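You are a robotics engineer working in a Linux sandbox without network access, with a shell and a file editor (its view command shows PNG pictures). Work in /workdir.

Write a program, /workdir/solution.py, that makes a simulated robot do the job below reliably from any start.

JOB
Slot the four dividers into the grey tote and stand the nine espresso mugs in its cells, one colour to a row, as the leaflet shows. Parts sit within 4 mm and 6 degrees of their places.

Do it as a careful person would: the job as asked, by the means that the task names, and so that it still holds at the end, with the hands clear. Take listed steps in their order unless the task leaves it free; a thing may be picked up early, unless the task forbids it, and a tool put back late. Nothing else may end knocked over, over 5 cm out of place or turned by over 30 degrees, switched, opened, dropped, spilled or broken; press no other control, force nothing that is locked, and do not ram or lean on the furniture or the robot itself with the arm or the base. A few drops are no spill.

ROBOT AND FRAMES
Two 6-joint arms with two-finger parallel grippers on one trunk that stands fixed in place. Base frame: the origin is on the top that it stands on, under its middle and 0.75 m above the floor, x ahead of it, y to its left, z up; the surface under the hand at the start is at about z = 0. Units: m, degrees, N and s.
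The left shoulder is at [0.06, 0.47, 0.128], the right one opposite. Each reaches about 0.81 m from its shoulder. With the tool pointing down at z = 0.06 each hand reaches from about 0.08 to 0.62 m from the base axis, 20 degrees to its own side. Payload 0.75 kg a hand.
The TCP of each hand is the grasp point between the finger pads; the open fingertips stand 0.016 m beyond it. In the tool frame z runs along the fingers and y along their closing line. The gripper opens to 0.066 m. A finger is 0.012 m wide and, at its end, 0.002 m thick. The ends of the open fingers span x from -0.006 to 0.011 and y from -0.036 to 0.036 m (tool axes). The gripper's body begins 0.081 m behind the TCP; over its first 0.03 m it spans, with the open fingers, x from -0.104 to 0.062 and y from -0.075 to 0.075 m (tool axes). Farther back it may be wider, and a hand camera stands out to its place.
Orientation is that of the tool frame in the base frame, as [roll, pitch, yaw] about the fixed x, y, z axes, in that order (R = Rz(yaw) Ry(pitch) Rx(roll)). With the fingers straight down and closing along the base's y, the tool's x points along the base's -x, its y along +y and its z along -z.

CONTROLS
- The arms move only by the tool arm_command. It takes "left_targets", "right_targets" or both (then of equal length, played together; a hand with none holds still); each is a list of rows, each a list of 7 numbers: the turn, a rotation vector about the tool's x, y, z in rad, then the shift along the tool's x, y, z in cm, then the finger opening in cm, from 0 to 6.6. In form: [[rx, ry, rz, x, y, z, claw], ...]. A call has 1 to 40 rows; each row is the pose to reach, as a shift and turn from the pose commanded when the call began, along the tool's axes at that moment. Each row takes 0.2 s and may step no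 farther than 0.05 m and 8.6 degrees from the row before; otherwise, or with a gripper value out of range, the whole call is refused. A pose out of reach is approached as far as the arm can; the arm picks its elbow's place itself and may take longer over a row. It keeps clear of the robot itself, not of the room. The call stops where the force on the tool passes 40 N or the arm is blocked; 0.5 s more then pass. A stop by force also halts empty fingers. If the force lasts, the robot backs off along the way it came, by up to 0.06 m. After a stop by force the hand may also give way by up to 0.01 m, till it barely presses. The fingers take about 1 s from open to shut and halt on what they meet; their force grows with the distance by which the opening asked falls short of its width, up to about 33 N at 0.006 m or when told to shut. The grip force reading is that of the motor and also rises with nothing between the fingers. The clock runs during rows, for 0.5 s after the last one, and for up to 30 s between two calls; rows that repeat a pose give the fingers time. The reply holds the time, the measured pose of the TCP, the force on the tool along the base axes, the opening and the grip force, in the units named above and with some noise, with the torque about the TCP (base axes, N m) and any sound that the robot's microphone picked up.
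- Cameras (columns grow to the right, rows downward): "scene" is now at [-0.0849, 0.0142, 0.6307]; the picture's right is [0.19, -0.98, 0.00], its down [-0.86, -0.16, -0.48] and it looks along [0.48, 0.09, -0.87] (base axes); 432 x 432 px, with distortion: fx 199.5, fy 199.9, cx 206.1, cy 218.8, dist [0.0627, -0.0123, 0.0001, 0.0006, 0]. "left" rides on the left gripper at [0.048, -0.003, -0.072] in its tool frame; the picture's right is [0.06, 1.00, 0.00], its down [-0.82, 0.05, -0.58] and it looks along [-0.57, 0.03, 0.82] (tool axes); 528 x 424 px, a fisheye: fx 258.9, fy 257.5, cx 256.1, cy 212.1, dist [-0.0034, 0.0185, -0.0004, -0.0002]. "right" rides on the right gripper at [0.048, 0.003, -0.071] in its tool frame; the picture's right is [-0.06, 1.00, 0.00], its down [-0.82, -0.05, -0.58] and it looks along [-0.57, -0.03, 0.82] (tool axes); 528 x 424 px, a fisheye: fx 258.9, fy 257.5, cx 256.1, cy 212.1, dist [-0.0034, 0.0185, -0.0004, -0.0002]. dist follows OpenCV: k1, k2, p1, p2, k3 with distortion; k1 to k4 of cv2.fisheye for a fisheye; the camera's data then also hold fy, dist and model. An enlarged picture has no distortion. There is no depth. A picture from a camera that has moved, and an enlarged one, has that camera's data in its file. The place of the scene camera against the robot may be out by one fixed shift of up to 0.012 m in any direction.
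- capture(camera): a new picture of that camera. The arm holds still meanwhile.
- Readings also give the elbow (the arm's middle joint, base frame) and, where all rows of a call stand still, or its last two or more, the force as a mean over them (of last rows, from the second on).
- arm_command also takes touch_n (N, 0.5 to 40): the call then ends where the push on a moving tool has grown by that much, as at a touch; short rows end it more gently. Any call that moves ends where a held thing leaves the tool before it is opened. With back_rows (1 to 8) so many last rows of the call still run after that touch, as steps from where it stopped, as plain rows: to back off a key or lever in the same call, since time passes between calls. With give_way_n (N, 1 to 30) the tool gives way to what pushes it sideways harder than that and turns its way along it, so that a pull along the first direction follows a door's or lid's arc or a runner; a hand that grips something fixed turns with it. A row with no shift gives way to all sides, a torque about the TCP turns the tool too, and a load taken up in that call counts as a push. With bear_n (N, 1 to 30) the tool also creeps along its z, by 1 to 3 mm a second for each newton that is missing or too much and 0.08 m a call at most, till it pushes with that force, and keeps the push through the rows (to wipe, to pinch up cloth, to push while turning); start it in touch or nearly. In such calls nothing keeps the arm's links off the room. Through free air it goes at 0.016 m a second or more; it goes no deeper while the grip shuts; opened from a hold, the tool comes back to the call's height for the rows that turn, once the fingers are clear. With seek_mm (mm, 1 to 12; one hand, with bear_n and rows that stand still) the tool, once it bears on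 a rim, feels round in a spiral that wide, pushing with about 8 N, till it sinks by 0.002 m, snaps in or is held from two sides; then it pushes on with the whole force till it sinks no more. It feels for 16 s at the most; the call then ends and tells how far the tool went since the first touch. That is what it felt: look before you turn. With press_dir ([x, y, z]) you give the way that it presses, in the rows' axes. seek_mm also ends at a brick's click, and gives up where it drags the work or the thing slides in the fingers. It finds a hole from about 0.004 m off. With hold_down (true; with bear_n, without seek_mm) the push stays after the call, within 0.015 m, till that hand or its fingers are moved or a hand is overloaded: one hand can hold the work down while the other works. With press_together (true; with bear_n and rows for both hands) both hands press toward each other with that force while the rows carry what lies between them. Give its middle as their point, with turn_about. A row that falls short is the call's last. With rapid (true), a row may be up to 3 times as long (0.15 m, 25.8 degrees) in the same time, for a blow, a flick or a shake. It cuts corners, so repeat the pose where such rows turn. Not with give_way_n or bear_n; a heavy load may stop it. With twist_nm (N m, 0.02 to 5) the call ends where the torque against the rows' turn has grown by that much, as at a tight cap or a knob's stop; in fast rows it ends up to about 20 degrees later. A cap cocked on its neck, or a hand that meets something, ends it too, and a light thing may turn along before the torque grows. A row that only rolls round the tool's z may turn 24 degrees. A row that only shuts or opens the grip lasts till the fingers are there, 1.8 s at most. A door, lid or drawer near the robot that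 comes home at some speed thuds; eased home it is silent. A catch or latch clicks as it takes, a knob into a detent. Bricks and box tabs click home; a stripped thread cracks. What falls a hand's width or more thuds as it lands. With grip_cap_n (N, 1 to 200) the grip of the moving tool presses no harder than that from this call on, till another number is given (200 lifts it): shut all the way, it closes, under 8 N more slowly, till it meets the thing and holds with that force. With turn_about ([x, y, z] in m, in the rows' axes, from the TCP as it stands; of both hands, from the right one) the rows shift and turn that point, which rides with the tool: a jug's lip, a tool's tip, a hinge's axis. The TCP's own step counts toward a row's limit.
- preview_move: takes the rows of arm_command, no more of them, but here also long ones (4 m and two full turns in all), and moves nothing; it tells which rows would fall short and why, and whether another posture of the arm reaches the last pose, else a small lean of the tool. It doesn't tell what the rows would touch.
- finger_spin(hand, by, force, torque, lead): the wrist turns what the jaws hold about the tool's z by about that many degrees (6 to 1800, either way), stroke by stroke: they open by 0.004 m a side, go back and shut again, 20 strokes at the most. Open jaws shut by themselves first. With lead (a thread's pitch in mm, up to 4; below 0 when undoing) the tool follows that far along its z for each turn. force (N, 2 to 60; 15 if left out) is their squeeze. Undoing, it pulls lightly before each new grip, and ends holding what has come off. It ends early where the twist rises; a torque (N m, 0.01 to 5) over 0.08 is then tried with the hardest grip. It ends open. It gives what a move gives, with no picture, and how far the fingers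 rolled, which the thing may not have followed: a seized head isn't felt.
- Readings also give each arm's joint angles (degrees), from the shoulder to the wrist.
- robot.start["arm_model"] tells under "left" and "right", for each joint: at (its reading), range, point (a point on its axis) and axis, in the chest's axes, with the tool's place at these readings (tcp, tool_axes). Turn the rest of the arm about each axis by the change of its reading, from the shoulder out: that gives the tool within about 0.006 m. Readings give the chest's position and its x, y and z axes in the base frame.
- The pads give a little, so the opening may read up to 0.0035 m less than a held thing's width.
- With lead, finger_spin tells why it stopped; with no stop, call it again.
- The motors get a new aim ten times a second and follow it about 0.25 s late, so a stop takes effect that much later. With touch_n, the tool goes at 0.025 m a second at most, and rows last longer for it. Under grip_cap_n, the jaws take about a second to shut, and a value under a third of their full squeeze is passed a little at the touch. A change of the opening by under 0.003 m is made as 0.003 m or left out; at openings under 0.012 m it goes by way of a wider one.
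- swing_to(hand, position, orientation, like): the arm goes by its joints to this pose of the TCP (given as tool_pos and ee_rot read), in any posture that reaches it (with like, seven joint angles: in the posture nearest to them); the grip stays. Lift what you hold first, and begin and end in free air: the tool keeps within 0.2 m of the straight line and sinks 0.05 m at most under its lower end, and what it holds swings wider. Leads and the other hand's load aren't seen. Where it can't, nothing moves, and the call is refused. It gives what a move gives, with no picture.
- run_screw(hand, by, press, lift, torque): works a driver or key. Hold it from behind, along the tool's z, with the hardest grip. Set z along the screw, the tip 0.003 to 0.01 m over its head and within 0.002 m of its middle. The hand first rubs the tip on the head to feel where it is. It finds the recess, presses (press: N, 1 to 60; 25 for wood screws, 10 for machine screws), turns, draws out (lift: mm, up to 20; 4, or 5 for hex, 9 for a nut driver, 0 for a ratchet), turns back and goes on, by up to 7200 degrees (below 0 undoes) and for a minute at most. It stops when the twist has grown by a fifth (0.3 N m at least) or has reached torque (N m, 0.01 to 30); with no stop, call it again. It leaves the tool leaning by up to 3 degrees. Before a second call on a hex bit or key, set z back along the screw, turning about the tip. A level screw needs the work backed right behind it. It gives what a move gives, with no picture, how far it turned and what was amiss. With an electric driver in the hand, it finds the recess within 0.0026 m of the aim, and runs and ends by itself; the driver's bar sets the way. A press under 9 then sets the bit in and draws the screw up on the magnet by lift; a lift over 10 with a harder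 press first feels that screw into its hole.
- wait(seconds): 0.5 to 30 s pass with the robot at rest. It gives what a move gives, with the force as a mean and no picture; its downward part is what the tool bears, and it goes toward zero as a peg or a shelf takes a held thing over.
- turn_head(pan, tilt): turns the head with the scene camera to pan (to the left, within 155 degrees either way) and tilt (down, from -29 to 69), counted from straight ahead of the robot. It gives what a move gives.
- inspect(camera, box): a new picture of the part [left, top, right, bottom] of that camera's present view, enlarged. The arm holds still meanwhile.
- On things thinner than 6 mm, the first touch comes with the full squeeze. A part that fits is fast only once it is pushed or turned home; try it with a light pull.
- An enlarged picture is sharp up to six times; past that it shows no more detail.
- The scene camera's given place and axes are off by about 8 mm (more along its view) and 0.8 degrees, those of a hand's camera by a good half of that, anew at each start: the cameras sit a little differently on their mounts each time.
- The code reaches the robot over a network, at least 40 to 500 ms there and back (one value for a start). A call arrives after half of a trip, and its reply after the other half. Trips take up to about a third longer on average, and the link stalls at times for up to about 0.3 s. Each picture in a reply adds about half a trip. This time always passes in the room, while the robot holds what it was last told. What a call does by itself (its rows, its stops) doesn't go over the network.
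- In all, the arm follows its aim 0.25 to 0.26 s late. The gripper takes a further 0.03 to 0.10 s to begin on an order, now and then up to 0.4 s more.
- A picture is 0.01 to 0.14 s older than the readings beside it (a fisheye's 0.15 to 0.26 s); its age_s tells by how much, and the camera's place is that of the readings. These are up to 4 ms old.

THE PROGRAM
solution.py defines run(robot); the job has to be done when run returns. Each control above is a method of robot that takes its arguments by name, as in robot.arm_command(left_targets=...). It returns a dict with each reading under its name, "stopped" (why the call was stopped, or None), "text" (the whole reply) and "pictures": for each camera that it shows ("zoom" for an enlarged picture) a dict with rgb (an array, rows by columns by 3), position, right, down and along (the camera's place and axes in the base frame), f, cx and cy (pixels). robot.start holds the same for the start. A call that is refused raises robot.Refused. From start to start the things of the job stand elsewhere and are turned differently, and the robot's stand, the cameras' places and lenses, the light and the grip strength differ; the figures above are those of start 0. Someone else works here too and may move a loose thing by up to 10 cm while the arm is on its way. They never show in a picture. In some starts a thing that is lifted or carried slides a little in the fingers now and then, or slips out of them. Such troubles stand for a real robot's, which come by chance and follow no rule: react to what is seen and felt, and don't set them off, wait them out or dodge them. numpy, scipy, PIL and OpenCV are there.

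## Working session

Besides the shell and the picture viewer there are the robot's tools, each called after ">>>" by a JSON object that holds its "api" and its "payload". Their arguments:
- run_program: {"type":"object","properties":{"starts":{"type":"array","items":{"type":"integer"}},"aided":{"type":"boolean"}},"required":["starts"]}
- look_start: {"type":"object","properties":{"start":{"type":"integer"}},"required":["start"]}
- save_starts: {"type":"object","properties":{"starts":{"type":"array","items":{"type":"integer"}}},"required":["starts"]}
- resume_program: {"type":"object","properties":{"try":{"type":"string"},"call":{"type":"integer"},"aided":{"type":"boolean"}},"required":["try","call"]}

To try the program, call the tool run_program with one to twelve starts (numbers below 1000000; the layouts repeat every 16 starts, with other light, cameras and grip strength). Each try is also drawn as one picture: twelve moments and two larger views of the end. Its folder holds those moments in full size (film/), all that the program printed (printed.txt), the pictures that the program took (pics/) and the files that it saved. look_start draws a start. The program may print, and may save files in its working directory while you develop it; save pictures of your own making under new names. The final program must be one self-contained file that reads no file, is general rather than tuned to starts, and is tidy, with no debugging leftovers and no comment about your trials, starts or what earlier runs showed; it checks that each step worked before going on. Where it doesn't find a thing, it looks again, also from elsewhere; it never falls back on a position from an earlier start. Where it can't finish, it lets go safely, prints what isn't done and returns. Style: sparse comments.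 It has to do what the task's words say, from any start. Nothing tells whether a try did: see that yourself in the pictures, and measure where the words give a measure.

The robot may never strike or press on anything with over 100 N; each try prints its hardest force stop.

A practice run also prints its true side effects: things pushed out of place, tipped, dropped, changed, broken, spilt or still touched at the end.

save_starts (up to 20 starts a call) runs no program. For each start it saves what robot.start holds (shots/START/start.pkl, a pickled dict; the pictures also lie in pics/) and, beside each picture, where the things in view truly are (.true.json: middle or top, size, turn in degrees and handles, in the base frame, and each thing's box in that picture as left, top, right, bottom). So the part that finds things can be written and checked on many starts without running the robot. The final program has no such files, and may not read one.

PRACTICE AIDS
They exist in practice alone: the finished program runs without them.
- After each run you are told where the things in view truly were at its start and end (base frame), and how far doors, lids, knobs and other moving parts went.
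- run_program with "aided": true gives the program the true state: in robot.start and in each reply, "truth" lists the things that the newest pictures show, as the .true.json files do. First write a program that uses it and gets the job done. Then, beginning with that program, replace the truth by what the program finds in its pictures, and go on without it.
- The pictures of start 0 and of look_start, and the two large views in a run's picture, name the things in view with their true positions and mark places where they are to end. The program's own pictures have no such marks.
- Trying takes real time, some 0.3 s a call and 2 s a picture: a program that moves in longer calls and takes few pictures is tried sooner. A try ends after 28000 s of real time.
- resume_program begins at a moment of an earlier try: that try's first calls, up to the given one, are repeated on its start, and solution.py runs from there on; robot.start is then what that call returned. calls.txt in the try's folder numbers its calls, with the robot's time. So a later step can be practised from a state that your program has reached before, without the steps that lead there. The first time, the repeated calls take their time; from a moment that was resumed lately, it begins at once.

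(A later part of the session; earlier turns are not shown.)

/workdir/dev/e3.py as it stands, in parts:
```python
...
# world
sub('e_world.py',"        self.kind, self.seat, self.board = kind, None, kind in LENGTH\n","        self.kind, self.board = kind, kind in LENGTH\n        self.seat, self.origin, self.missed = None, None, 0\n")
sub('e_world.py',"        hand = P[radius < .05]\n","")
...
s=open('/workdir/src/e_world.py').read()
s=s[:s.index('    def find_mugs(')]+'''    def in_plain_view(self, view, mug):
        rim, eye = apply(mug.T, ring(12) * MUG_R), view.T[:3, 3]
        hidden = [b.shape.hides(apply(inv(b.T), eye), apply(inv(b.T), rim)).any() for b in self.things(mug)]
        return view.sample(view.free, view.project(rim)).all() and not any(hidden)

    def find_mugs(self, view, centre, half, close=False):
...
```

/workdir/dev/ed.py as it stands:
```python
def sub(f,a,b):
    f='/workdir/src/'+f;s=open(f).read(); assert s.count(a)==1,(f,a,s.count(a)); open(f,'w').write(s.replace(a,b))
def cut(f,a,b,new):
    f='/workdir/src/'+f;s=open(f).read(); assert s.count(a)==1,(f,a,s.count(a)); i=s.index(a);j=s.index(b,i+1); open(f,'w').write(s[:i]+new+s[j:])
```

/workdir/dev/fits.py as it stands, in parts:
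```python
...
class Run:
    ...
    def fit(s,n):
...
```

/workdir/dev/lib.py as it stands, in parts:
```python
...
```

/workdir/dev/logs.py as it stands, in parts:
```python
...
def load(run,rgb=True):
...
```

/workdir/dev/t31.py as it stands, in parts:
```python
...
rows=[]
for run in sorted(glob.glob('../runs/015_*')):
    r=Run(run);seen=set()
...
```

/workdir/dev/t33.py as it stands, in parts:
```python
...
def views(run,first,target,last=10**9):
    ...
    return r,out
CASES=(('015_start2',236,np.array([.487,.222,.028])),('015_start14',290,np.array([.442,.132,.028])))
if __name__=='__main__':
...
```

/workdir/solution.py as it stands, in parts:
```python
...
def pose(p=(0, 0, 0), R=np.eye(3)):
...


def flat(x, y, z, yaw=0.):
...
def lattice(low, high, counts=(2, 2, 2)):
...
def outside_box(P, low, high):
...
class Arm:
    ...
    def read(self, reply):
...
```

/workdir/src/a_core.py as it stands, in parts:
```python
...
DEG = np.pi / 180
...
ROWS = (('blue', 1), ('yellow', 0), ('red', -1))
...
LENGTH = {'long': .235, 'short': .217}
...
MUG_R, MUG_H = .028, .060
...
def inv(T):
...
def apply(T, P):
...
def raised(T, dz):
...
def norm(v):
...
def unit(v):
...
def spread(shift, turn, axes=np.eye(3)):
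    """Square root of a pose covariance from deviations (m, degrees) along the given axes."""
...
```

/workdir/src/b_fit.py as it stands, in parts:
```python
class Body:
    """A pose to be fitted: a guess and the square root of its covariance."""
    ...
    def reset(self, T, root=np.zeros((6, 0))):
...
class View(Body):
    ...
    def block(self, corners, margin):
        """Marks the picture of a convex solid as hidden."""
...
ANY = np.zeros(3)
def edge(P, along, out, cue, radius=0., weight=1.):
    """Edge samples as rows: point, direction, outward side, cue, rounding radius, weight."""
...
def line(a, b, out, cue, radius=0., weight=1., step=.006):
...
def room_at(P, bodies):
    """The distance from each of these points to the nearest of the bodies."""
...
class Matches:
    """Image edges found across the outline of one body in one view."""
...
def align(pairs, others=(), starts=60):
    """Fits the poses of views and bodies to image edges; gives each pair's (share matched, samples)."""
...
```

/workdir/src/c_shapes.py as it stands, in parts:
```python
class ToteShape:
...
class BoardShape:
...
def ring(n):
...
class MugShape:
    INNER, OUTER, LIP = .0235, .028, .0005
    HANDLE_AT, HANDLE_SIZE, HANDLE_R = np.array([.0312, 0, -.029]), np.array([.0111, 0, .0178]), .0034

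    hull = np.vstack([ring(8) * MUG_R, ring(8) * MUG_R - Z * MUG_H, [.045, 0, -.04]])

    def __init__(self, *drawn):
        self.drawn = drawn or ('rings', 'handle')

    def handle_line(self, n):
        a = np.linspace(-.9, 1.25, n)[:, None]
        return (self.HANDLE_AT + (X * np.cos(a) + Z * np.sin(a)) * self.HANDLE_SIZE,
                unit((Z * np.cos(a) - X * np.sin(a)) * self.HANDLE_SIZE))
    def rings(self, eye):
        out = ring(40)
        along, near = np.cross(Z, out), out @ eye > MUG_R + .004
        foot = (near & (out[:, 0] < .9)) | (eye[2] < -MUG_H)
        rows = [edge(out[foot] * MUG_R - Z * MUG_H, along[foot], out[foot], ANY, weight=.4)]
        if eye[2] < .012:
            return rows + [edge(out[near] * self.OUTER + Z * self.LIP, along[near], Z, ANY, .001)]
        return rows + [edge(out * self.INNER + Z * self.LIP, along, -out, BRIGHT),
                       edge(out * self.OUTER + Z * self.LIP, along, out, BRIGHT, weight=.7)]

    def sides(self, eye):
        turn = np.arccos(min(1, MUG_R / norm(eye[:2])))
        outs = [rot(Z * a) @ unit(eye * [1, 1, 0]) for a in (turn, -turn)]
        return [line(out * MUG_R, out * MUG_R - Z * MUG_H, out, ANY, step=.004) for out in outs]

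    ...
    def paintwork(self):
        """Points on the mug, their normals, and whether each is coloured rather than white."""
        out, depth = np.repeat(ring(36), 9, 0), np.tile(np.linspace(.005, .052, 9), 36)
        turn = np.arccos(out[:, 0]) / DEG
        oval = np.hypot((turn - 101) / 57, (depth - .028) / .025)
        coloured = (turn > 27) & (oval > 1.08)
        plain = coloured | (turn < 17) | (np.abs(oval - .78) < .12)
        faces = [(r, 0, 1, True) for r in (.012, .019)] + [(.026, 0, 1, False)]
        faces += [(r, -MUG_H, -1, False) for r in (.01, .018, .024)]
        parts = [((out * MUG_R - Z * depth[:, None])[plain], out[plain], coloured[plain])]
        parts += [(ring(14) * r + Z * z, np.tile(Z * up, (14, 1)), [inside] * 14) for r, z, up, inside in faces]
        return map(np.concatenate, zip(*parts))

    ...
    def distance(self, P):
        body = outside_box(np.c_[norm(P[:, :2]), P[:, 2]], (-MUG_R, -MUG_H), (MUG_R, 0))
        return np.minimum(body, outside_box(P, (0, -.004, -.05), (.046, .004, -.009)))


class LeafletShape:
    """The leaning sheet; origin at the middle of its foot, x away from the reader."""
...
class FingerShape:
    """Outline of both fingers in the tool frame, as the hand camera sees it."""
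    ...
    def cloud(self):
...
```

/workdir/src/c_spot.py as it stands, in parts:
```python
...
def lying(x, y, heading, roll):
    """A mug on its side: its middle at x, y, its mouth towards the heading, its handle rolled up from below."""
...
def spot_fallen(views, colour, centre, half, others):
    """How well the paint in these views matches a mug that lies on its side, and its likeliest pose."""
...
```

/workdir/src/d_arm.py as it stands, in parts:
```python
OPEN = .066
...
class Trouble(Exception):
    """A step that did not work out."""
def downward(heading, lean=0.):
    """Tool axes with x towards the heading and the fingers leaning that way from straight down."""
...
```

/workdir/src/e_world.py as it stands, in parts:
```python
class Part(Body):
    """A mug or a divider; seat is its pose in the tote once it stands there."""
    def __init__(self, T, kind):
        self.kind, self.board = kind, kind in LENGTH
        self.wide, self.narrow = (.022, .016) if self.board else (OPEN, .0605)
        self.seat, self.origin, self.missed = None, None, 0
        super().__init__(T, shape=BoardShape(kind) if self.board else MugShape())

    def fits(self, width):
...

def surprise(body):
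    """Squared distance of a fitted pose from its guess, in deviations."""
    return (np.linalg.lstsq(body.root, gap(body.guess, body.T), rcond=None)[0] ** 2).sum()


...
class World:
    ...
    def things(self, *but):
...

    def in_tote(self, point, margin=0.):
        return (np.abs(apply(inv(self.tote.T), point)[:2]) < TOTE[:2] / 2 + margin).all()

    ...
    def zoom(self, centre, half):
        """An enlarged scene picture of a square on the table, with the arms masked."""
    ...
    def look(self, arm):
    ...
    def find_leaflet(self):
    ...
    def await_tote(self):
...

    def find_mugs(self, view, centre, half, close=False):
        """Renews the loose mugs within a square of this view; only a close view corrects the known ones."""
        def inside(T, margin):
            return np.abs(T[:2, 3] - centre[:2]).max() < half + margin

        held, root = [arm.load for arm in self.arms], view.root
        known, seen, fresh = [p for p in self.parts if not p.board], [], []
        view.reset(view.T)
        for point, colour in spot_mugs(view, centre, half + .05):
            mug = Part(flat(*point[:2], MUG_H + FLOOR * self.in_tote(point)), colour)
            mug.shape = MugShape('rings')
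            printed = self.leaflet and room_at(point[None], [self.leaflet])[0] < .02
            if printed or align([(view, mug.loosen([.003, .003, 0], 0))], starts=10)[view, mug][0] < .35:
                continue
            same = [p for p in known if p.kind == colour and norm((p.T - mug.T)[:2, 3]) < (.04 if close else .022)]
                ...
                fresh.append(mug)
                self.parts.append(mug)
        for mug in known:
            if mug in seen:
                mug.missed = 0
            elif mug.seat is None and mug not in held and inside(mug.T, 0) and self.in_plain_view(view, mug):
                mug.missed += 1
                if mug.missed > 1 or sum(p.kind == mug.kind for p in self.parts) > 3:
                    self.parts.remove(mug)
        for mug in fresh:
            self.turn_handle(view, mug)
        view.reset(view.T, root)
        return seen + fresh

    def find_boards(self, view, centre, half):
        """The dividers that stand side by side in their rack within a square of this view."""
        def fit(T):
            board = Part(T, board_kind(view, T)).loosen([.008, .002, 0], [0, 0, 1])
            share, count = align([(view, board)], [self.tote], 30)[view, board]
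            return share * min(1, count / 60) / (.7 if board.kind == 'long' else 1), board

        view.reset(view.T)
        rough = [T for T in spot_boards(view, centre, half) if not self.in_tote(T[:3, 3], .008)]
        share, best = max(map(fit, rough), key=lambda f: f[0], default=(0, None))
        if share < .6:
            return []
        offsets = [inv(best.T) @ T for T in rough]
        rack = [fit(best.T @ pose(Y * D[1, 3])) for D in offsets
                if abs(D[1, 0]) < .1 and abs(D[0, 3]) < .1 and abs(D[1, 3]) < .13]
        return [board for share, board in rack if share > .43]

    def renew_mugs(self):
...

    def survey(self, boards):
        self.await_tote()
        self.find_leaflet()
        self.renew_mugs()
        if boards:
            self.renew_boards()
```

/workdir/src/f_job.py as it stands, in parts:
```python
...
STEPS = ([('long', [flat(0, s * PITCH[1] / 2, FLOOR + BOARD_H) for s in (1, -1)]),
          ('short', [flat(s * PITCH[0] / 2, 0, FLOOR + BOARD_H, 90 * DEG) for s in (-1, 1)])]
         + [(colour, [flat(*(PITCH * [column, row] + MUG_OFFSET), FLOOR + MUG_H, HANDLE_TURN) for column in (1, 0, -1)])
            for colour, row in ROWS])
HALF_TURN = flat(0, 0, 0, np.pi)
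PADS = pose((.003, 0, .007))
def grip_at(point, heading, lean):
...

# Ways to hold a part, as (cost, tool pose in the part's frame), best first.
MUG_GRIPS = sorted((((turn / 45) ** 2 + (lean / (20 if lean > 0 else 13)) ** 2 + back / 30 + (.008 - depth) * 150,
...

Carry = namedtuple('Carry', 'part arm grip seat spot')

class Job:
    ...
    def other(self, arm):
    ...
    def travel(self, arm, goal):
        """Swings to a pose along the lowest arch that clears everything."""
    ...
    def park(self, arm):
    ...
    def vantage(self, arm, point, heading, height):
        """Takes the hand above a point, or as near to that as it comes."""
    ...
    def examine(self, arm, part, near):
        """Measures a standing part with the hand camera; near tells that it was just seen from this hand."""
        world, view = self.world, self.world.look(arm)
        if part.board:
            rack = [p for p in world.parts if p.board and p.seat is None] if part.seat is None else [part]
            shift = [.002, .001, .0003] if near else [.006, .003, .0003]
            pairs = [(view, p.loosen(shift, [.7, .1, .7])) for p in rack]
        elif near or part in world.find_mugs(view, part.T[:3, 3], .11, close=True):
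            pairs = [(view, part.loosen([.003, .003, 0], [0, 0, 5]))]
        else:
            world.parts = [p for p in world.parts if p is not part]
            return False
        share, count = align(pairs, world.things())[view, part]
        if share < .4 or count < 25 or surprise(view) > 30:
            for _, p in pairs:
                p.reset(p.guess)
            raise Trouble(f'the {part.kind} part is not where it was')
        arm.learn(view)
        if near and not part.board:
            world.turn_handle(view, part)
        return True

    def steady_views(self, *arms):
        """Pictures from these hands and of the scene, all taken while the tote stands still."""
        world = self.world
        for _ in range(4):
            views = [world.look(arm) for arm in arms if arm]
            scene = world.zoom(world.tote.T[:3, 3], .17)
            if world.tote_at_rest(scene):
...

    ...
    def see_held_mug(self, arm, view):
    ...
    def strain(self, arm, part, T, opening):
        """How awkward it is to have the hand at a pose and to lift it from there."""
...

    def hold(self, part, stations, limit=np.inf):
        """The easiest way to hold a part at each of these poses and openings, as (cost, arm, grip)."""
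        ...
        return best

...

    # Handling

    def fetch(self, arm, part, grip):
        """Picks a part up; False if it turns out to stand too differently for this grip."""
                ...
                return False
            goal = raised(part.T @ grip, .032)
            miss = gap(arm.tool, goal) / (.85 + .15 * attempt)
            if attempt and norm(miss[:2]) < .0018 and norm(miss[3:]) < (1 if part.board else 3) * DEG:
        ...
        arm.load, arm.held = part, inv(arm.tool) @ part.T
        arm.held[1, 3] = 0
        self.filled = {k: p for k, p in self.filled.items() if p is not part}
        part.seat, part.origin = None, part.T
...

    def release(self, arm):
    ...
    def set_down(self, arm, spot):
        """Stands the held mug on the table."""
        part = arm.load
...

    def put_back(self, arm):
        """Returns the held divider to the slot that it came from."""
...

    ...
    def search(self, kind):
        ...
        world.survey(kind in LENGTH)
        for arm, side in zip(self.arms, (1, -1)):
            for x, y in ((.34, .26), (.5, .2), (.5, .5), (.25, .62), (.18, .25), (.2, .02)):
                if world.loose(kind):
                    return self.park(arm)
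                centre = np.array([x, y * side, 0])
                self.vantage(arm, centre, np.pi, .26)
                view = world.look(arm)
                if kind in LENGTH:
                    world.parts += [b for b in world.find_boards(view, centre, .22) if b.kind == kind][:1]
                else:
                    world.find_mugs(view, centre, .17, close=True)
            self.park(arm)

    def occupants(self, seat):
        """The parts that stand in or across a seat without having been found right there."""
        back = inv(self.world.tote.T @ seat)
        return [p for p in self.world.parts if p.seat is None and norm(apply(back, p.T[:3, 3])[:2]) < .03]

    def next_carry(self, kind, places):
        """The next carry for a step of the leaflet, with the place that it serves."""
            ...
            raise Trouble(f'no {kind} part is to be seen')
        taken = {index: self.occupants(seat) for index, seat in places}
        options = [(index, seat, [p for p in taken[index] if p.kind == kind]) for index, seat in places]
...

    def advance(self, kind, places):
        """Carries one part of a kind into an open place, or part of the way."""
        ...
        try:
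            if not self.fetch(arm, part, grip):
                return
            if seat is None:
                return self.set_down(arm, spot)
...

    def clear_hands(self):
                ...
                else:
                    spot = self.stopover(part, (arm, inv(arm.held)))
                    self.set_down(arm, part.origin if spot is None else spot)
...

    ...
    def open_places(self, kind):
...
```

View /workdir/tmp/a.png

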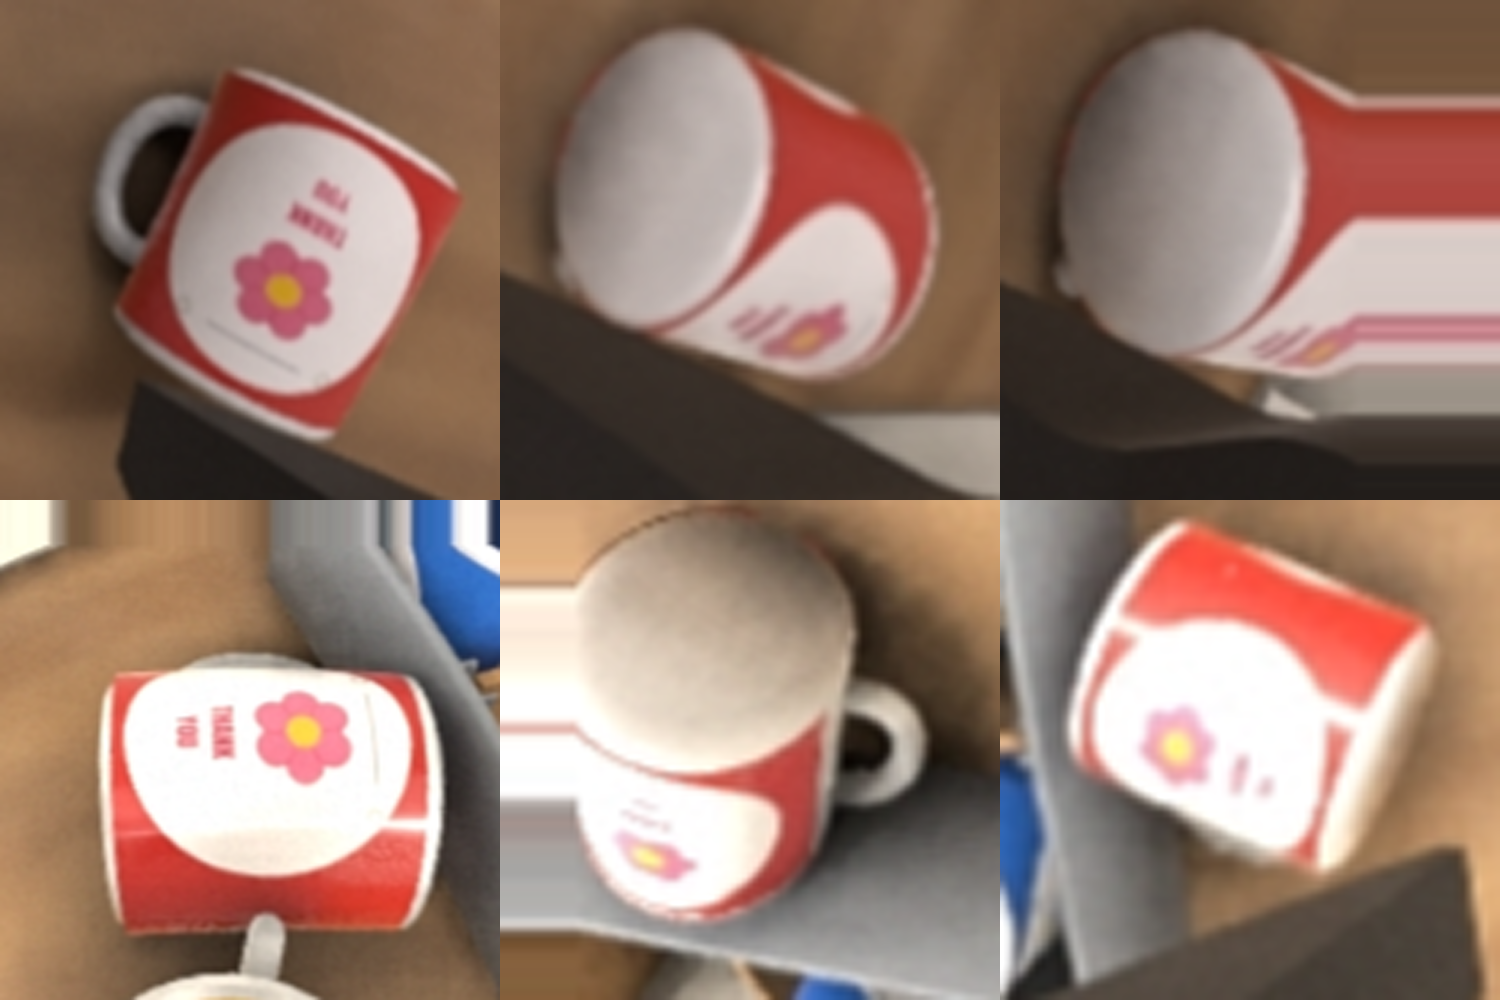

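```bash
cd /workdir/dev && cat > t37.py <<'EOF'
from fits import *
class Foot:
    def __init__(s,z): s.z=z
    def edges(s,eye):
        out=ring(40);near=(out@eye>MUG_R+.012)&(out[:,0]<.85)
        return edge(out[near]*MUG_R+Z*s.z,np.cross(Z,out[near]),out[near],ANY)
    hides=MugShape.hides
zs=np.arange(-.063,-.0505,.001);acc={}
for run in sorted(glob.glob('../runs/015_*'))[:8]:
    r=Run(run)
    for n,f in list(r.fits.items()):
        if f['who']!='find_mugs' or n%2 or f['res'][0][0]<.6: continue
        o=f['objs'][f['pairs'][0][0]];m=f['objs'][f['pairs'][0][1]]
        if m['T'][2,3]>.061 or o['index']>130: continue
        pairs,others=r.fit(n);v,b=pairs[0];b.shape=MugShape('rings');b.reset(b.T,spread([.002,.002,0],0));align([(v,b)],starts=3)
        e=apply(inv(b.T),v.T[:3,3]);el=np.degrees(np.arctan2(e[2]+.06,norm(e[:2])-.028))
        if el>70: continue
        row=[]
        for z in zs:
            b.shape=Foot(z);b.reset(b.T);M=Matches(v,b,[],0)
            row.append((M.score*np.exp(-.5*(M.place/M.noise[:,None])**2)).max(1).mean() if M.count else 0)
        acc.setdefault((v.fisheye,int(el//15)*15),[]).append(row)
print(zs*1e3)
for k,a in sorted(acc.items()): print(k,len(a),np.mean(a,0))
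EOF
python3 t37.py
```

```text
[-63. -62. -61. -60. -59. -58. -57. -56. -55. -54. -53. -52. -51.]
(False, 30) 28 [0.08 0.08 0.08 0.11 0.19 0.37 0.48 0.45 0.42 0.37 0.29 0.23 0.21]
(False, 45) 108 [0.11 0.11 0.12 0.17 0.24 0.34 0.45 0.48 0.45 0.42 0.4  0.35 0.3 ]
(False, 60) 46 [0.1  0.11 0.12 0.15 0.19 0.24 0.3  0.4  0.46 0.48 0.46 0.43 0.39]
(True, 45) 3 [0.12 0.09 0.11 0.17 0.27 0.24 0.39 0.41 0.32 0.28 0.25 0.21 0.18]
(True, 60) 4 [0.13 0.11 0.1  0.09 0.14 0.16 0.23 0.32 0.4  0.42 0.36 0.32 0.29]
```

```bash
cd /workdir/dev && cat > t38.py <<'EOF'
from t33 import *
class End:
    def __init__(s,z): s.z=z
    def edges(s,eye):
        out=ring(80);near=(out@unit(eye*[1,1,0])>.8)
        return edge(out[near]*MUG_R+Z*s.z,np.cross(Z,out[near]),Z,ANY)
    hides=MugShape.hides
for run,first,t,idx,g in ((*CASES[0],(280,),(.481,.230,-10,60)),('015_start14',412,CASES[1][2],(660,676,693),(.433,.138,-115,-80))):
    r,vs=views(run,first,t)
    for i in idx:
        v=[v for v in vs if v.index==i][0]
        T=lying(g[0],g[1],g[2]*DEG,g[3]*DEG)
        b=Body(T,spread([.004,.004,0],[0,0,4],T[:3,:3]),MugShape('sides'));b.reset(T,np.c_[spread([.004,.004,0],0,T[:3,:3]),spread(0,[0,0,4])]);print(i,align([(v,b)]).values(),'dz',b.T[2,3],'eye',apply(inv(b.T),v.T[:3,3])*1e3)
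        zs=np.arange(-.068,.008,.00025);row=[]
        for z in zs:
            b.shape=End(z);b.reset(b.T);M=Matches(v,b,[],0)
            row.append((M.score*np.exp(-.5*(M.place/M.noise[:,None])**2)).max(1).mean() if M.count else 0)
        row=np.array(row);print('   ',[(round(zs[k]*1e3,1),round(row[k],2)) for k in range(1,len(zs)-1) if row[k]>.3 and row[k]>=row[k-1] and row[k]>row[k+1] and not -.048<zs[k]<-.01])
EOF
python3 t38.py 2>&1 | sed 's/np.float64//g'
```

```text
280 dict_values([((0.5155452304095908), 30)]) dz 0.024667716015025744 eye [-187.83   98.63  -38.72]
    [((-56.7), (0.93)), ((-54.2), (0.88)), ((-52.0), (0.39)), ((-6.7), (0.32)), ((-0.7), (0.4)), ((1.5), (0.95)), ((5.0), (0.98))]
660 dict_values([((0.7289443772245809), 30)]) dz 0.02817210220729419 eye [  32.51 -207.89  -41.99]
    [((-56.5), (0.96)), ((-54.0), (0.93)), ((-51.7), (0.37)), ((-1.7), (0.88)), ((0.8), (0.97)), ((4.0), (0.97)), ((7.8), (0.83))]
676 dict_values([((0.7630069274591504), 30)]) dz 0.027766519454713708 eye [  31.9  -206.12  -37.99]
    [((-56.2), (0.95)), ((-54.0), (0.95)), ((-51.7), (0.37)), ((-1.7), (0.37)), ((0.5), (0.87)), ((3.8), (0.95))]
693 dict_values([((0.7468072294957744), 30)]) dz 0.02736871255713248 eye [  40.53 -161.21  -38.79]
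    [((-56.0), (0.97)), ((-54.0), (0.95)), ((-1.7), (0.31)), ((0.8), (0.92)), ((3.8), (0.9))]
```

```bash
cd /workdir/dev && python3 - <<'EOF'
from ed import *
sub('c_shapes.py','INNER, OUTER, LIP = .0235, .028, .0005','INNER, OUTER, LIP, FOOT = .0235, .028, .0005, -.0573')
sub('c_shapes.py','edge(out[foot] * MUG_R - Z * MUG_H, along[foot]','edge(out[foot] * MUG_R + Z * self.FOOT, along[foot]')
sub('c_shapes.py','line(out * MUG_R, out * MUG_R - Z * MUG_H, out, ANY, step=.004)','line(out * MUG_R, out * MUG_R + Z * self.FOOT, out, ANY, step=.004)')
sub('c_shapes.py','np.linspace(.005, .052, 9)','np.linspace(.005, .053, 9)')
sub('c_shapes.py','(depth - .028) / .025','(depth - .029) / .025')

cut('e_world.py','''        self.kind, self.board = kind, kind in LENGTH''','''def surprise''','''        self.kind, self.board, self.fallen = kind, kind in LENGTH, T[2, 2] < .5
        self.wide, self.narrow = (.022, .016) if self.board else (OPEN, OPEN if self.fallen else .0605)
        self.seat, self.origin, self.missed = None, None, 0
        super().__init__(T, shape=BoardShape(kind) if self.board else MugShape('rings', 'sides' if self.fallen else 'handle'))

    def fits(self, width):
        return .0006 < width < .005 if self.board else .051 < width < (.062 if self.fallen else .059)

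    def loosen(self, shift, turn):
        return self.reset(self.T, spread(shift, turn, np.eye(3) if self.fallen else self.T[:3, :3]))


''')
sub('e_world.py','''    def in_tote(self''','''    def lacks(self, kind):
        return sum(p.kind == kind for p in self.parts) < (2 if kind in LENGTH else 3)

    def forget(self, *parts):
        self.parts = [p for p in self.parts if p not in parts]

    def in_tote(self''')
sub('e_world.py','[p for p in self.parts if not p.board], [], []','[p for p in self.parts if not (p.board or p.fallen)], [], []')
sub('e_world.py','self.parts.remove(mug)','self.forget(mug)')
sub('e_world.py','''    def find_boards(self''','''    def find_fallen(self, views, colour, centre, half):
        """Notes a mug that lies on its side within a square of these views."""
        for view in views:
            for mug in self.parts:
                if mug.kind == colour:
                    view.block(apply(mug.T, mug.shape.hull), 2)
        share, T = spot_fallen(views, colour, centre, half, self.things())
        if share > .3:
            self.parts.append(Part(T, colour))

    def find_boards(self''')
cut('e_world.py','''    def survey(self, boards):''','''        if boards:''','''    def survey(self, boards):
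        self.forget(*(p for p in self.parts if p.fallen))
        self.await_tote()
        self.find_leaflet()
        for _ in range(2):
            self.renew_mugs()
        for colour, _ in ROWS:
            for centre in self.TILES:
                if self.lacks(colour):
                    self.find_fallen([self.zoom(centre, .21)], colour, centre, .18)
''')
EOF
tail -c 300 ../src/e_world.py | cat -A | tail -5; head -c 200 ../src/f_job.py | cat -A | head -4
```

```text
            for centre in self.TILES:$
                if self.lacks(colour):$
                    self.find_fallen([self.zoom(centre, .21)], colour, centre, .18)$
        if boards:$
            self.renew_boards()$
# The leaflet's steps: each kind of part with its places in the tote.$
STEPS = ([('long', [flat(0, s * PITCH[1] / 2, FLOOR + BOARD_H) for s in (1, -1)]),$
          ('short', [flat(s * PITCH[0] / 2, 0, 
```

```bash
cd /workdir/dev && cat > build.sh <<'EOF'
#!/bin/bash
# build.sh            -> final program; build.sh f1 f2 -> with dev files appended
cd /workdir; python3 - <<'PY'
import glob
open('solution.py','w').write('\n\n\n'.join(open(f).read().strip('\n') for f in sorted(glob.glob('src/*.py')))+'\n')
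PY
for f in "$@"; do cat dev/$f.py >> solution.py; done
python3 -m py_compile solution.py && wc -l solution.py
EOF
python3 - <<'EOF'
from ed import *
cut('f_job.py','# Ways to hold a part, as','Carry = namedtuple','''def cheapest(options):
    return sorted(options, key=lambda option: option[0])


def rim_grips(leans, widest):
    return cheapest(((turn / 45) ** 2 + (lean / (20 if lean > 0 else 13)) ** 2 + back / 30 + (.008 - depth) * 150,
                     grip_at(-Z * depth, back + turn, lean))
                    for back in leans for lean in leans[back] for depth in (.008, .004)
                    for turn in (-64, -50, -35, -20, -8, 0, 8, 16, 24, 35, 50, 64) if abs(turn) <= widest)


# Ways to hold a part, as (cost, tool pose in the part's frame). Placing needs the handle in the camera's view.
PICKING_GRIPS = rim_grips(dict.fromkeys((0, 180), (0, 12, -12, 22, -22, 31, -31)), 64)
PLACING_GRIPS = rim_grips({0: (0, 12, -12, 22, -22, 31), 180: (22, 31)}, 50)
BOARD_GRIPS = cheapest(((shift / .05) ** 2 + (lean / 20) ** 2, grip_at((shift, 0, -.013), back, lean))
                       for back in (0, 180) for shift in (0, .014, -.014, .066, -.066)
                       for lean in (0, 12, -12, 24, -24))


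def side_grips(mug):
    """Ways to hold a mug on its side: slanted ones that can stand it up, and others that can only move it."""
    def across(depth, slant, height=.002):
        return [grip_at((height, 0, -depth), back, lean) for back, lean in ((0, -slant), (180, slant))]

    def clear_of_handle(options):
        up, fingers = flat(0, 0, 0, np.arctan2(mug.T[2, 1], mug.T[2, 0])), FingerShape(OPEN).cloud()
        return cheapest((cost, up @ grip) for cost, grips in options for grip in grips
                        if outside_box(apply(up @ grip, fingers), *MugShape.HANDLE_BOX).min() > .001)

    lengthwise = [grip @ PADS @ flat(0, 0, 0, 90 * DEG) @ inv(PADS) for grip in across(.03, 90, .02)]
    return (clear_of_handle((abs(slant - 45) / 10 + depth * 10, across(depth, slant))
                            for slant in (45, 38, 53, 61) for depth in (.022, .03)),
            clear_of_handle([(abs(slant - 90) / 20, across(.03, slant)) for slant in (90, 75, 105, 60, 120)]
                            + [(3, lengthwise)]))


''')
sub('c_shapes.py','''HANDLE_R = np.array([.0312, 0, -.029]), np.array([.0111, 0, .0178]), .0034

''','''HANDLE_R = np.array([.0312, 0, -.029]), np.array([.0111, 0, .0178]), .0034
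    HANDLE_BOX = (0, -.004, -.05), (.046, .004, -.009)
''')
sub('c_shapes.py','outside_box(P, (0, -.004, -.05), (.046, .004, -.009))','outside_box(P, *self.HANDLE_BOX)')
cut('f_job.py','    def hold(self, part, stations','    # Handling','''    def hold(self, part, grips, stations, limit=np.inf):
        """The easiest of these ways to hold a part at each of these poses and openings, as (cost, arm, grip)."""
        best = limit, None, None
        for cost, grip in grips:
            for arm in self.arms:
                total = cost
                for T, opening in stations:
                    if total < best[0]:
                        total += self.strain(arm, part, T @ grip, opening)
                if total < best[0]:
                    best = total, arm, grip
        return best

    def free_spots(self, mug):
        """Places on the table with room for a mug, first those that both arms reach."""
        spots = np.vstack([lattice((.11, -.2, .03), (.27, .2, .03), (5, 11, 1)),
                           lattice((.24, .26, .03), (.42, .5, .03), (4, 5, 1))])
        room = room_at(spots, self.world.things(mug))
        far = np.max([norm((spots - arm.shoulder)[:, :2]) for arm in self.arms], 0)
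        cost = np.maximum(far, .5) - np.minimum(room, .09) + np.maximum(0, .16 - norm(spots[:, :2]))
        return [spots[i] for i in np.argsort(cost) if room[i] > .06 and not self.world.in_tote(spots[i])]

    def stopover(self, mug, rest, *holds):
        """The place on the table where a mug, resting in this attitude, is most easily held in each of these ways."""
        least, best, spots = np.inf, None, self.free_spots(mug)
        for spot in spots[:8] + spots[8::3]:
            for turn in (0, 30, -30, 60, -60, 90, -90, 120, -120, 150, -150, 180):
                stop, cost = flat(*spot[:2], 0, np.pi + turn * DEG) @ rest, 0
                for arm, grip in holds:
                    if cost < least:
                        cost += self.strain(arm, mug, stop @ grip, OPEN)
                if cost < .6:
                    return stop
                if cost < least:
                    least, best = cost, stop
        return best

    def direct(self, parts, seat, limit=np.inf):
        """The easiest carry of one of these parts straight into a seat."""
        tote, best = self.world.tote.T, None
        for part in sorted(parts, key=lambda p: norm((p.T - tote)[:2, 3])):
            for way in [seat, seat @ HALF_TURN] if part.board else [seat]:
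                cost, arm, grip = self.hold(part, BOARD_GRIPS if part.board else PLACING_GRIPS,
                                            [(part.T, part.wide), (tote @ way, part.narrow)], limit)
                if arm:
                    limit, best = cost - .1, Carry(part, arm, grip, way, None)
        return best

    def plan(self, parts, seat):
        """The next carry towards a seat; a mug may go by way of the table, to change the grip or the hand."""
        if parts[0].board:
            return self.direct(parts, seat)
        onward, taker, regrip = self.hold(parts[0], PLACING_GRIPS, [(self.world.tote.T @ seat, parts[0].narrow)])
        if not taker:
            return None
        picks = cheapest((*self.hold(p, PICKING_GRIPS, [(p.T, OPEN)]), p) for p in parts)
        carry = self.direct(parts, seat, picks[0][0] + onward + 3)
        for _, arm, grip, part in picks:
            spot = self.stopover(part, UPRIGHT, (arm, grip), (taker, regrip)) if arm and not carry else None
            if spot is not None:
                return Carry(part, arm, grip, None, spot)
        return carry or self.direct(parts, seat)

    def set_aside(self, mug):
        """A carry that stands a mug on a free place; a fallen one may first have to be laid out better."""
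        standing, moving = side_grips(mug) if mug.fallen else (PICKING_GRIPS, [])
        for tried in range(4):
            _, arm, grip = self.hold(mug, standing, [(mug.T, OPEN)])
            spot = self.stopover(mug, UPRIGHT, (arm, grip)) if arm else None
            if spot is not None:
                return Carry(mug, arm, grip, None, spot)
            standing = [option for option in standing if option[1] is not grip]
        _, arm, grip = self.hold(mug, moving, [(mug.T, OPEN)])
        rest = pose(-apply(mug.T, -Z * MUG_H / 2) * [1, 1, 0]) @ mug.T
        for _, regrip in standing[:2] if arm else []:
            spot = self.stopover(mug, rest, (arm, grip), (arm, regrip))
            if spot is not None:
                return Carry(mug, arm, grip, None, spot)

''')
sub('f_job.py','''HALF_TURN = flat(0, 0, 0, np.pi)''','''HALF_TURN, UPRIGHT = flat(0, 0, 0, np.pi), pose(Z * MUG_H)''')
sub('f_job.py','self.stopover(part, (arm, inv(arm.held)))','self.stopover(part, UPRIGHT, (arm, inv(arm.held)))')
EOF
cat > tfall.py <<'EOF'
from lib import *
class R:
    def __init__(s,st): s.start=st
def make(i):
    st=pickle.load(open(f'../shots/{i}/start.pkl','rb'));tr=json.load(open(f'../shots/{i}/pics/000_scene.true.json'))['things']
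    j=Job(R(st));w=j.world
    w.leaflet=Body(flat(.54,-.02,0),shape=LeafletShape())
    for t in tr:
        n=t['name'];c=np.array(t['centre']);y=t.get('yaw',0)*DEG
        if n=='grey tote': w.tote=Body(flat(*c[:2],0,y),shape=ToteShape())
        elif 'leaflet' in n: w.leaflet=Body(flat(c[0]-.0965,c[1],0,y+np.pi/2),shape=LeafletShape())
        elif 'mug' in n: w.parts.append(Part(flat(*(c[:2]-.0085*np.array([np.cos(y),np.sin(y)])),MUG_H,y),n.split()[0]))
    j.search=lambda k:None;j.study=lambda m:None
    return j
if __name__=='__main__':
    j=make(2);w=j.world;w.parts=[]
    mug=Part(lying(.3,.3,0,55*DEG),'red');rs,mv=side_grips(mug);print(len(rs),len(mv))
    for c,g in rs:
        o=[]
        for arm in j.arms:
            S=j.free_spots(mug);C=np.array([[j.strain(arm,mug,flat(*p[:2],MUG_H,t*DEG)@g,OPEN) for t in range(0,360,30)] for p in S[::3]])
            o.append('%s n=%d min %.1f'%(arm.side,np.isfinite(C).sum(),C.min()))
        L=np.array([[j.strain(j.arms[0],mug,lying(x,y,h*DEG,55*DEG)@g,OPEN) for h in range(0,360,30)] for x,y in((.2,.15),(.3,.3),(.42,.2),(.5,.35))])
        print('%.2f slant %.0f camera %s'%(c,np.degrees(np.arccos(-g[2,2])),'up' if g[2,0]<0 else 'low'),o,' '.join(''.join('#' if x<2 else '+' if x<99 else '.' for x in r) for r in L))
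EOF
python3 tfall.py
```

```text
16 12
0.22 slant 45 camera up ['left n=172 min 0.0', 'right n=50 min 0.0'] #########... ############ .#########.. ..########..
0.22 slant 45 camera low ['left n=165 min 0.0', 'right n=42 min 0.0'] ##########.# ###########. .#########.. ..########..
0.30 slant 45 camera up ['left n=172 min 0.0', 'right n=50 min 0.0'] ##########.. ############ .#########.. ..########..
0.30 slant 45 camera low ['left n=164 min 0.0', 'right n=38 min 0.0'] ##########.# ###########. .#########.. ..########..
0.92 slant 38 camera up ['left n=180 min 0.0', 'right n=56 min 0.0'] ............ ............ ............ ............
0.92 slant 38 camera low ['left n=176 min 0.0', 'right n=51 min 0.0'] #########..# ###########. .########... ..########..
1.00 slant 38 camera up ['left n=179 min 0.0', 'right n=56 min 0.0'] ............ ............ ............ ............
1.00 slant 38 camera low ['left n=173 min 0.0', 'right n=46 min 0.0'] #########..# ###########. .########... ..########..
1.02 slant 53 camera up ['left n=149 min 0.0', 'right n=40 min 0.0'] ##########.. ############ .#########.. .##########.
1.02 slant 53 camera low ['left n=0 min inf', 'right n=0 min inf'] ##########.# ###########. .#########.. .##########.
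1.10 slant 53 camera up ['left n=149 min 0.0', 'right n=39 min 0.0'] ##########.. ############ ##########.. .##########.
1.10 slant 53 camera low ['left n=0 min inf', 'right n=0 min inf'] ##########.# ###########. ##########.. .##########.
1.82 slant 61 camera up ['left n=138 min 0.0', 'right n=38 min 0.0'] ##########.. ############ ###########. .##########.
1.82 slant 61 camera low ['left n=0 min inf', 'right n=0 min inf'] ##########.# ###########. ###########. ############
1.90 slant 61 camera up ['left n=0 min inf', 'right n=0 min inf'] ##########.. ############ ############ ############
1.90 slant 61 camera low ['left n=0 min inf', 'right n=0 min inf'] ##########.# ###########. ###########. ############
```

```bash
cd /workdir/dev && python3 - <<'EOF'
from ed import *
cut('f_job.py','''    return (clear_of_handle((abs(slant - 45)''','''Carry = namedtuple''','''    slanted = [(.3, across(.022, 45)), (.2, across(.03, 45)), (1, across(.03, 53)[:1]), (2, across(.022, 61)[:1])]
    steep = [(abs(slant - 90) / 20, across(.03, slant)) for slant in (90, 75, 105, 60, 120)]
    return clear_of_handle(slanted), clear_of_handle(steep + [(3, lengthwise)])


''')
cut('f_job.py','''        for tried in range(4):
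            _, arm, grip = self.hold(mug, standing''','''        _, arm, grip = self.hold(mug, moving''','''        _, arm, grip = self.hold(mug, standing, [(mug.T, OPEN)])
        spot = self.stopover(mug, UPRIGHT, (arm, grip)) if arm else None
        if spot is not None:
            return Carry(mug, arm, grip, None, spot)
''')
sub('f_job.py','''        elif near or part in world.find_mugs(view, part.T[:3, 3], .11, close=True):''','''        elif near or part.fallen or part in world.find_mugs(view, part.T[:3, 3], .11, close=True):''')
sub('f_job.py','''            world.parts = [p for p in world.parts if p is not part]
''','''            world.forget(part)
''')
sub('f_job.py','''        if near and not part.board:
''','''        if near and not (part.board or part.fallen):
''')
sub('f_job.py','''    def steady_views(self''','''    def study(self, mug):
        """Finds anew how a fallen mug lies, with a hand camera looking at one of its ends."""
        world, centre = self.world, apply(mug.T, -Z * MUG_H / 2)
        axis = np.arctan2(mug.T[1, 2], mug.T[0, 2])
        turns = [axis + (end + aside) * DEG for aside in (0, 30, -30, 60, -60) for end in (0, 180)]
        goals = [flat(*centre, turn) @ pose((.07, 0, .13), downward(0)) for turn in turns]
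        ways = [(arm, goal) for goal in goals for arm in self.arms if self.strain(arm, mug, goal, OPEN) < 3]
        views = [world.zoom(centre, .12)]
        for arm, goal in ways[:1]:
            self.park(self.other(arm))
            self.travel(arm, goal)
            views.append(world.look(arm))
            self.park(arm)
        world.forget(mug)
        world.find_fallen(views, mug.kind, centre, .08)

    def steady_views(self''')
sub('f_job.py','''            goal = raised(part.T @ grip, .032)
''','''            goal = raised(part.T @ grip, .048 if part.fallen else .032)
''')
sub('f_job.py','''        arm.held[1, 3] = 0
''','''        arm.held[1, 3] -= (arm.held @ grip @ PADS)[1, 3]
''')
cut('f_job.py','''        """Stands the held mug on the table."""''','''    def put_back''','''        """Sets the held mug on the table."""
        mug = arm.load
        self.travel(arm, raised(spot @ inv(arm.held), .08))
        if not mug.fallen:
            arm.held = arm.camera @ self.see_held_mug(arm, self.world.look(arm))
        arm.line(raised(spot @ inv(arm.held), .015), .015)
        arm.line(raised(spot @ inv(arm.held), -.002 * mug.fallen), .005, learn=False)
        self.release(arm)
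        self.world.forget(mug)
        self.world.parts.append(Part(spot, mug.kind))

''')
cut('f_job.py','''        for arm, side in zip(self.arms, (1, -1)):
            for x, y in ((.34''','''    def occupants''','''        for arm, side in zip(self.arms, (1, -1)):
            for x, y in ((.34, .26), (.5, .2), (.5, .5), (.25, .62), (.18, .25), (.2, .02)):
                if not world.lacks(kind):
                    return self.park(arm)
                centre = np.array([x, y * side, 0])
                self.vantage(arm, centre, np.pi, .26)
                view = world.look(arm)
                if kind in LENGTH:
                    rack = world.find_boards(view, centre, .22)
                    world.forget(*(p for p in world.parts if rack and p.board and p.seat is None))
                    world.parts += rack
                else:
                    world.find_mugs(view, centre, .17, close=True)
                    if world.lacks(kind):
                        world.find_fallen([view], kind, centre, .17)
            self.park(arm)

''')
cut('f_job.py','''        taken = {index: self.occupants(seat)''','''    def advance''','''        for mug in world.loose(kind):
            if mug.fallen and all(p.fallen for p in world.loose(kind)):
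                self.study(mug)
        taken = {index: self.occupants(seat) for index, seat in places}
        options = [(index, seat, [p for p in taken[index] if p.kind == kind]) for index, seat in places]
        outside = [p for p in world.loose(kind) if not any(p in parts for parts in taken.values())]
        seated = [p for p in self.filled.values() if p.kind == kind and p.board]
        options += [(index, seat, parts) for parts in (outside, seated) for index, seat in places if not taken[index]]
        for index, seat, parts in options:
            standing = [p for p in parts if not p.fallen]
            carry = standing and self.plan(standing, seat)
            if carry:
                return index, carry
        for mug in self.hindrances(kind, sum(taken.values(), [])):
            carry = self.set_aside(mug)
            if carry:
                return None, carry
        raise Trouble(f'no {kind} part can be brought to its place')

    def hindrances(self, kind, occupants):
        """Mugs to be moved first: fallen ones, those in a wrong cell, and those too near to what is wanted."""
        wanted, loose = self.world.loose(kind), [p for p in self.world.parts if p.seat is None and not p.board]
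        near = cheapest((room_at(apply(p.T, p.shape.hull), wanted).min(), p) for p in loose if wanted and p not in wanted)
        return ([p for p in wanted if p.fallen] + [p for p in occupants if p in loose and p not in wanted]
                + [p for room, p in near if room < .05])

''')
sub('f_job.py','''            if not self.fetch(arm, part, grip):
                return
''','''            planned = part.T @ grip
            if not self.fetch(arm, part, grip):
                return self.awkward.append((arm, planned))
''')
EOF
cat > tfall2.py <<'EOF'
from tfall import *
rng=np.random.default_rng(int(sys.argv[1]))
for it in range(int(sys.argv[2])):
    i=rng.integers(16);j=make(i);w=j.world;k=rng.integers(3);kind=ROWS[k][0]
    for kk,seats in STEPS[:2]:
        for s in seats: p=Part(w.tote.T@s,kk);p.seat=s;w.parts.append(p)
    for kk,seats in STEPS[2:3+k]:
        for n,(p,s) in enumerate(zip(w.loose(kk),seats)):
            if kk==kind and n==2: break
            if kk==kind and n==0: pass
            p.seat=s;p.reset(w.tote.T@s);j.filled[kk,n]=p
    m=w.loose(kind)[0];w.forget(m)
    # slide from the pick place till it touches something or has gone its way
    h=rng.uniform(-np.pi,np.pi);d=rng.uniform(0,2*np.pi);far=rng.uniform(.02,.11);roll=rng.choice([-1,1])*rng.uniform(54,70)*DEG;T=None
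    cloud=np.vstack([ring(16)*MUG_R-Z*z for z in(0,.02,.04,.06)]+[[.045,0,-.03]])
    for s in np.arange(0,far,.002):
        C=lying(*(m.T[:2,3]+s*np.array([np.cos(d),np.sin(d)])),h,roll);P=apply(C,cloud)
        if room_at(P,w.things()).min()<0 or norm(P[:,:2]).min()<.05 or norm(P[:,:2]-[.06,.47]).min()<.1 or P[:,0].min()<.02: break
        T=C
    if T is None: continue
    w.parts.append(Part(T,kind));out=[];t0=time.time();room=room_at(apply(T,cloud),w.things(w.parts[-1])).min()
    for n in range(7):
        if not j.open_places(kind): break
        try: idx,c=j.next_carry(kind,j.open_places(kind))
        except Trouble as e: out.append('FAIL');break
        out.append(c.part.kind[0]+('f' if c.part.fallen else '')+c.arm.side[0].upper()+('' if c.spot is None else '>(%.0f,%.0f%s)'%(*c.spot[:2,3]*100,' lying %.0f'%np.degrees(np.arccos(-c.grip[2,2]))+('L' if abs(c.grip[2,1])>.5 else '') if c.spot[2,2]<.5 else '')))
        if c.spot is None: c.part.seat=c.seat;c.part.reset(w.tote.T@c.seat);j.filled[kind,idx]=c.part
        else: w.forget(c.part);w.parts.append(Part(c.spot,c.part.kind))
    print(i,kind,(apply(T,-Z*.03)[:2]*1e3).round(),'h%.0f room %.0f'%(h/DEG,room*1e3),*out,'%.0fs'%(time.time()-t0),flush=True)
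EOF
(timeout 500 python3 tfall2.py 1 36 > ../tmp/p1.txt & timeout 500 python3 tfall2.py 2 36 > ../tmp/p2.txt; wait); cat ../tmp/p1.txt ../tmp/p2.txt
```

```text
7 yellow [193. 148.] h162 room 44 yfL>(19,0) yL 2s
4 blue [510. 312.] h-33 room 61 bfL>(17,7 lying 90) bfL>(15,0) bL 1s
13 yellow [ 86. 131.] h-61 room 131 yfL>(15,0) yL 1s
7 yellow [123. 152.] h-107 room 81 yfL>(19,0) yL 2s
7 yellow [211.  46.] h173 room 39 yfL>(19,0) yL 2s
8 red [168. 215.] h169 room 133 rfL>(19,0) rL 1s
7 red [273. 229.] h41 room 90 rfL>(19,0) rL 2s
8 yellow [148.  12.] h51 room 94 yfL>(19,0) yL 2s
5 red [195. 323.] h3 room 235 FAIL 0s
2 blue [606. 431.] h103 room 138 bfL>(19,0) bL>(19,0) bL 3s
7 blue [692. 244.] h128 room 1 bfL>(19,0) bL 1s
7 red [236. 148.] h52 room 33 rfL>(19,0) rL 2s
7 blue [659. 244.] h50 room 1 FAIL 0s
2 yellow [335. 119.] h-28 room 39 yfL>(17,3 lying 90) yfL>(19,0) yL 1s
7 red [312. 188.] h118 room 50 rfL>(19,0) rL 2s
3 red [332. 334.] h119 room 199 rfL>(15,0) rL 1s
2 yellow [340.  97.] h-66 room 15 yfL>(17,2 lying 90) yfL>(19,0) yL 1s
6 yellow [361. 255.] h-28 room 0 yfL>(12,21 lying 90) yfL>(15,-4) yL 2s
0 red [ 61. 153.] h55 room 143 FAIL 0s
10 blue [529. 444.] h16 room 152 bfL>(24,11 lying 90) bfL>(23,8) bL 1s
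2 blue [569. 433.] h-154 room 102 bfL>(19,0) bL 2s
11 blue [506. 355.] h-28 room 1 bfL>(21,27 lying 90L) bfL>(15,-4) bL 3s
7 red [214. 285.] h82 room 159 rfL>(19,0) rL 2s
5 blue [526. 486.] h-78 room 107 bfL>(15,0) bL 1s
2 red [276. 166.] h99 room 89 FAIL 0s
9 red [167. 155.] h0 room 81 rfL>(15,0) rL 1s
4 blue [541. 273.] h2 room 43 bfL>(16,7 lying 90) bfL>(15,4) bL 1s
12 red [234. 386.] h167 room 251 FAIL 0s
12 blue [554. 488.] h84 room 77 FAIL 0s
3 yellow [328. 125.] h171 room 1 yfL>(15,3 lying 90L) yfL>(15,0) yL 2s
8 blue [642. 282.] h-38 room 33 bfL>(30,23 lying 120) bfL>(19,0) bL 2s
15 red [157. 250.] h51 room 190 rfL>(15,0) rR 1s
0 blue [649. 367.] h-2 room 134 bfL>(16,20 lying 105) bfL>(15,-8) bL 2s
11 red [239. 160.] h146 room 37 FAIL 0s
6 blue [459. 266.] h126 room 2 bfL>(17,22 lying 90L) bfL>(15,-4) bL 2s
10 red [ 75. 172.] h-170 room 174 rfL>(15,0) rR 1s
13 blue [654. 283.] h-73 room 45 bfL>(13,6 lying 120) bfL>(15,0) bL 2s
9 red [100. 203.] h-160 room 163 rfL>(15,0) rL 1s
4 blue [503. 268.] h-24 room 13 yL>(15,0) FAIL 0s
10 red [143. 201.] h-39 room 164 rfL>(15,0) rR 1s
11 red [151. 248.] h99 room 149 rfL>(15,0) rL 1s
7 red [283. 333.] h-142 room 193 rfL>(19,0) rL 2s
7 red [199. 276.] h52 room 161 FAIL 0s
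9 blue [486. 266.] h141 room 0 bfL>(27,27 lying 90) bfL>(24,26) bL 2s
1 red [194. 352.] h-58 room 234 rfL>(15,0) rL 1s
1 yellow [393. 151.] h-16 room 1 yfL>(16,3 lying 90) yfL>(15,0) yL 1s
11 red [199.  99.] h33 room 9 rfR>(14,-3 lying 105) rfR>(15,0) rL 1s
3 yellow [381. 176.] h37 room 15 rL>(15,0) FAIL 0s
6 blue [482. 310.] h-18 room 0 rL>(15,0) FAIL 0s
8 red [151. 175.] h27 room 123 FAIL 0s
8 blue [586. 288.] h68 room 26 yL>(19,0) FAIL 0s
4 blue [525. 337.] h-175 room 79 FAIL 0s
8 blue [666. 289.] h-159 room 43 FAIL 0s
5 red [261. 326.] h-48 room 226 rfL>(15,0) rR 2s
15 blue [493. 336.] h-21 room 55 FAIL 0s
4 yellow [328. 189.] h-159 room 45 yfL>(15,0) yL 1s
11 blue [460. 428.] h-113 room 24 rL>(15,0) FAIL 0s
14 blue [529. 284.] h-161 room 40 bfL>(15,0) bL 1s
1 blue [424. 355.] h43 room 49 FAIL 0s
12 red [190. 414.] h105 room 289 FAIL 0s
0 red [185.  80.] h-164 room 1 rfL>(16,-1 lying 90) rfL>(15,0) rL 2s
11 yellow [ 91. 140.] h-76 room 34 rL>(15,0) FAIL 0s
13 red [259. 273.] h-106 room 161 rfL>(15,0) rL 1s
13 blue [645. 385.] h160 room 115 bfL>(15,0) bL>(15,0) bL 3s
6 red [ 60. 100.] h-149 room 110 rfL>(13,3 lying 90) rfL>(15,0) rL 1s
10 blue [524. 386.] h-93 room 100 bfL>(23,11 lying 90) bfL>(23,8) bL 1s
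0 red [142.   6.] h76 room 49 rfL>(15,0) rL 1s
4 yellow [283.  82.] h-74 room 0 yfL>(16,3 lying 90) yfL>(15,0) yL 1s
2 yellow [251. 135.] h64 room 51 FAIL 0s
11 red [280. 192.] h-110 room 74 FAIL 0s
12 blue [519. 339.] h104 room 18 bfL>(15,0) bL 1s
4 blue [530. 296.] h-153 room 54 bfL>(17,7 lying 90) bfL>(15,0) bL 1s
```

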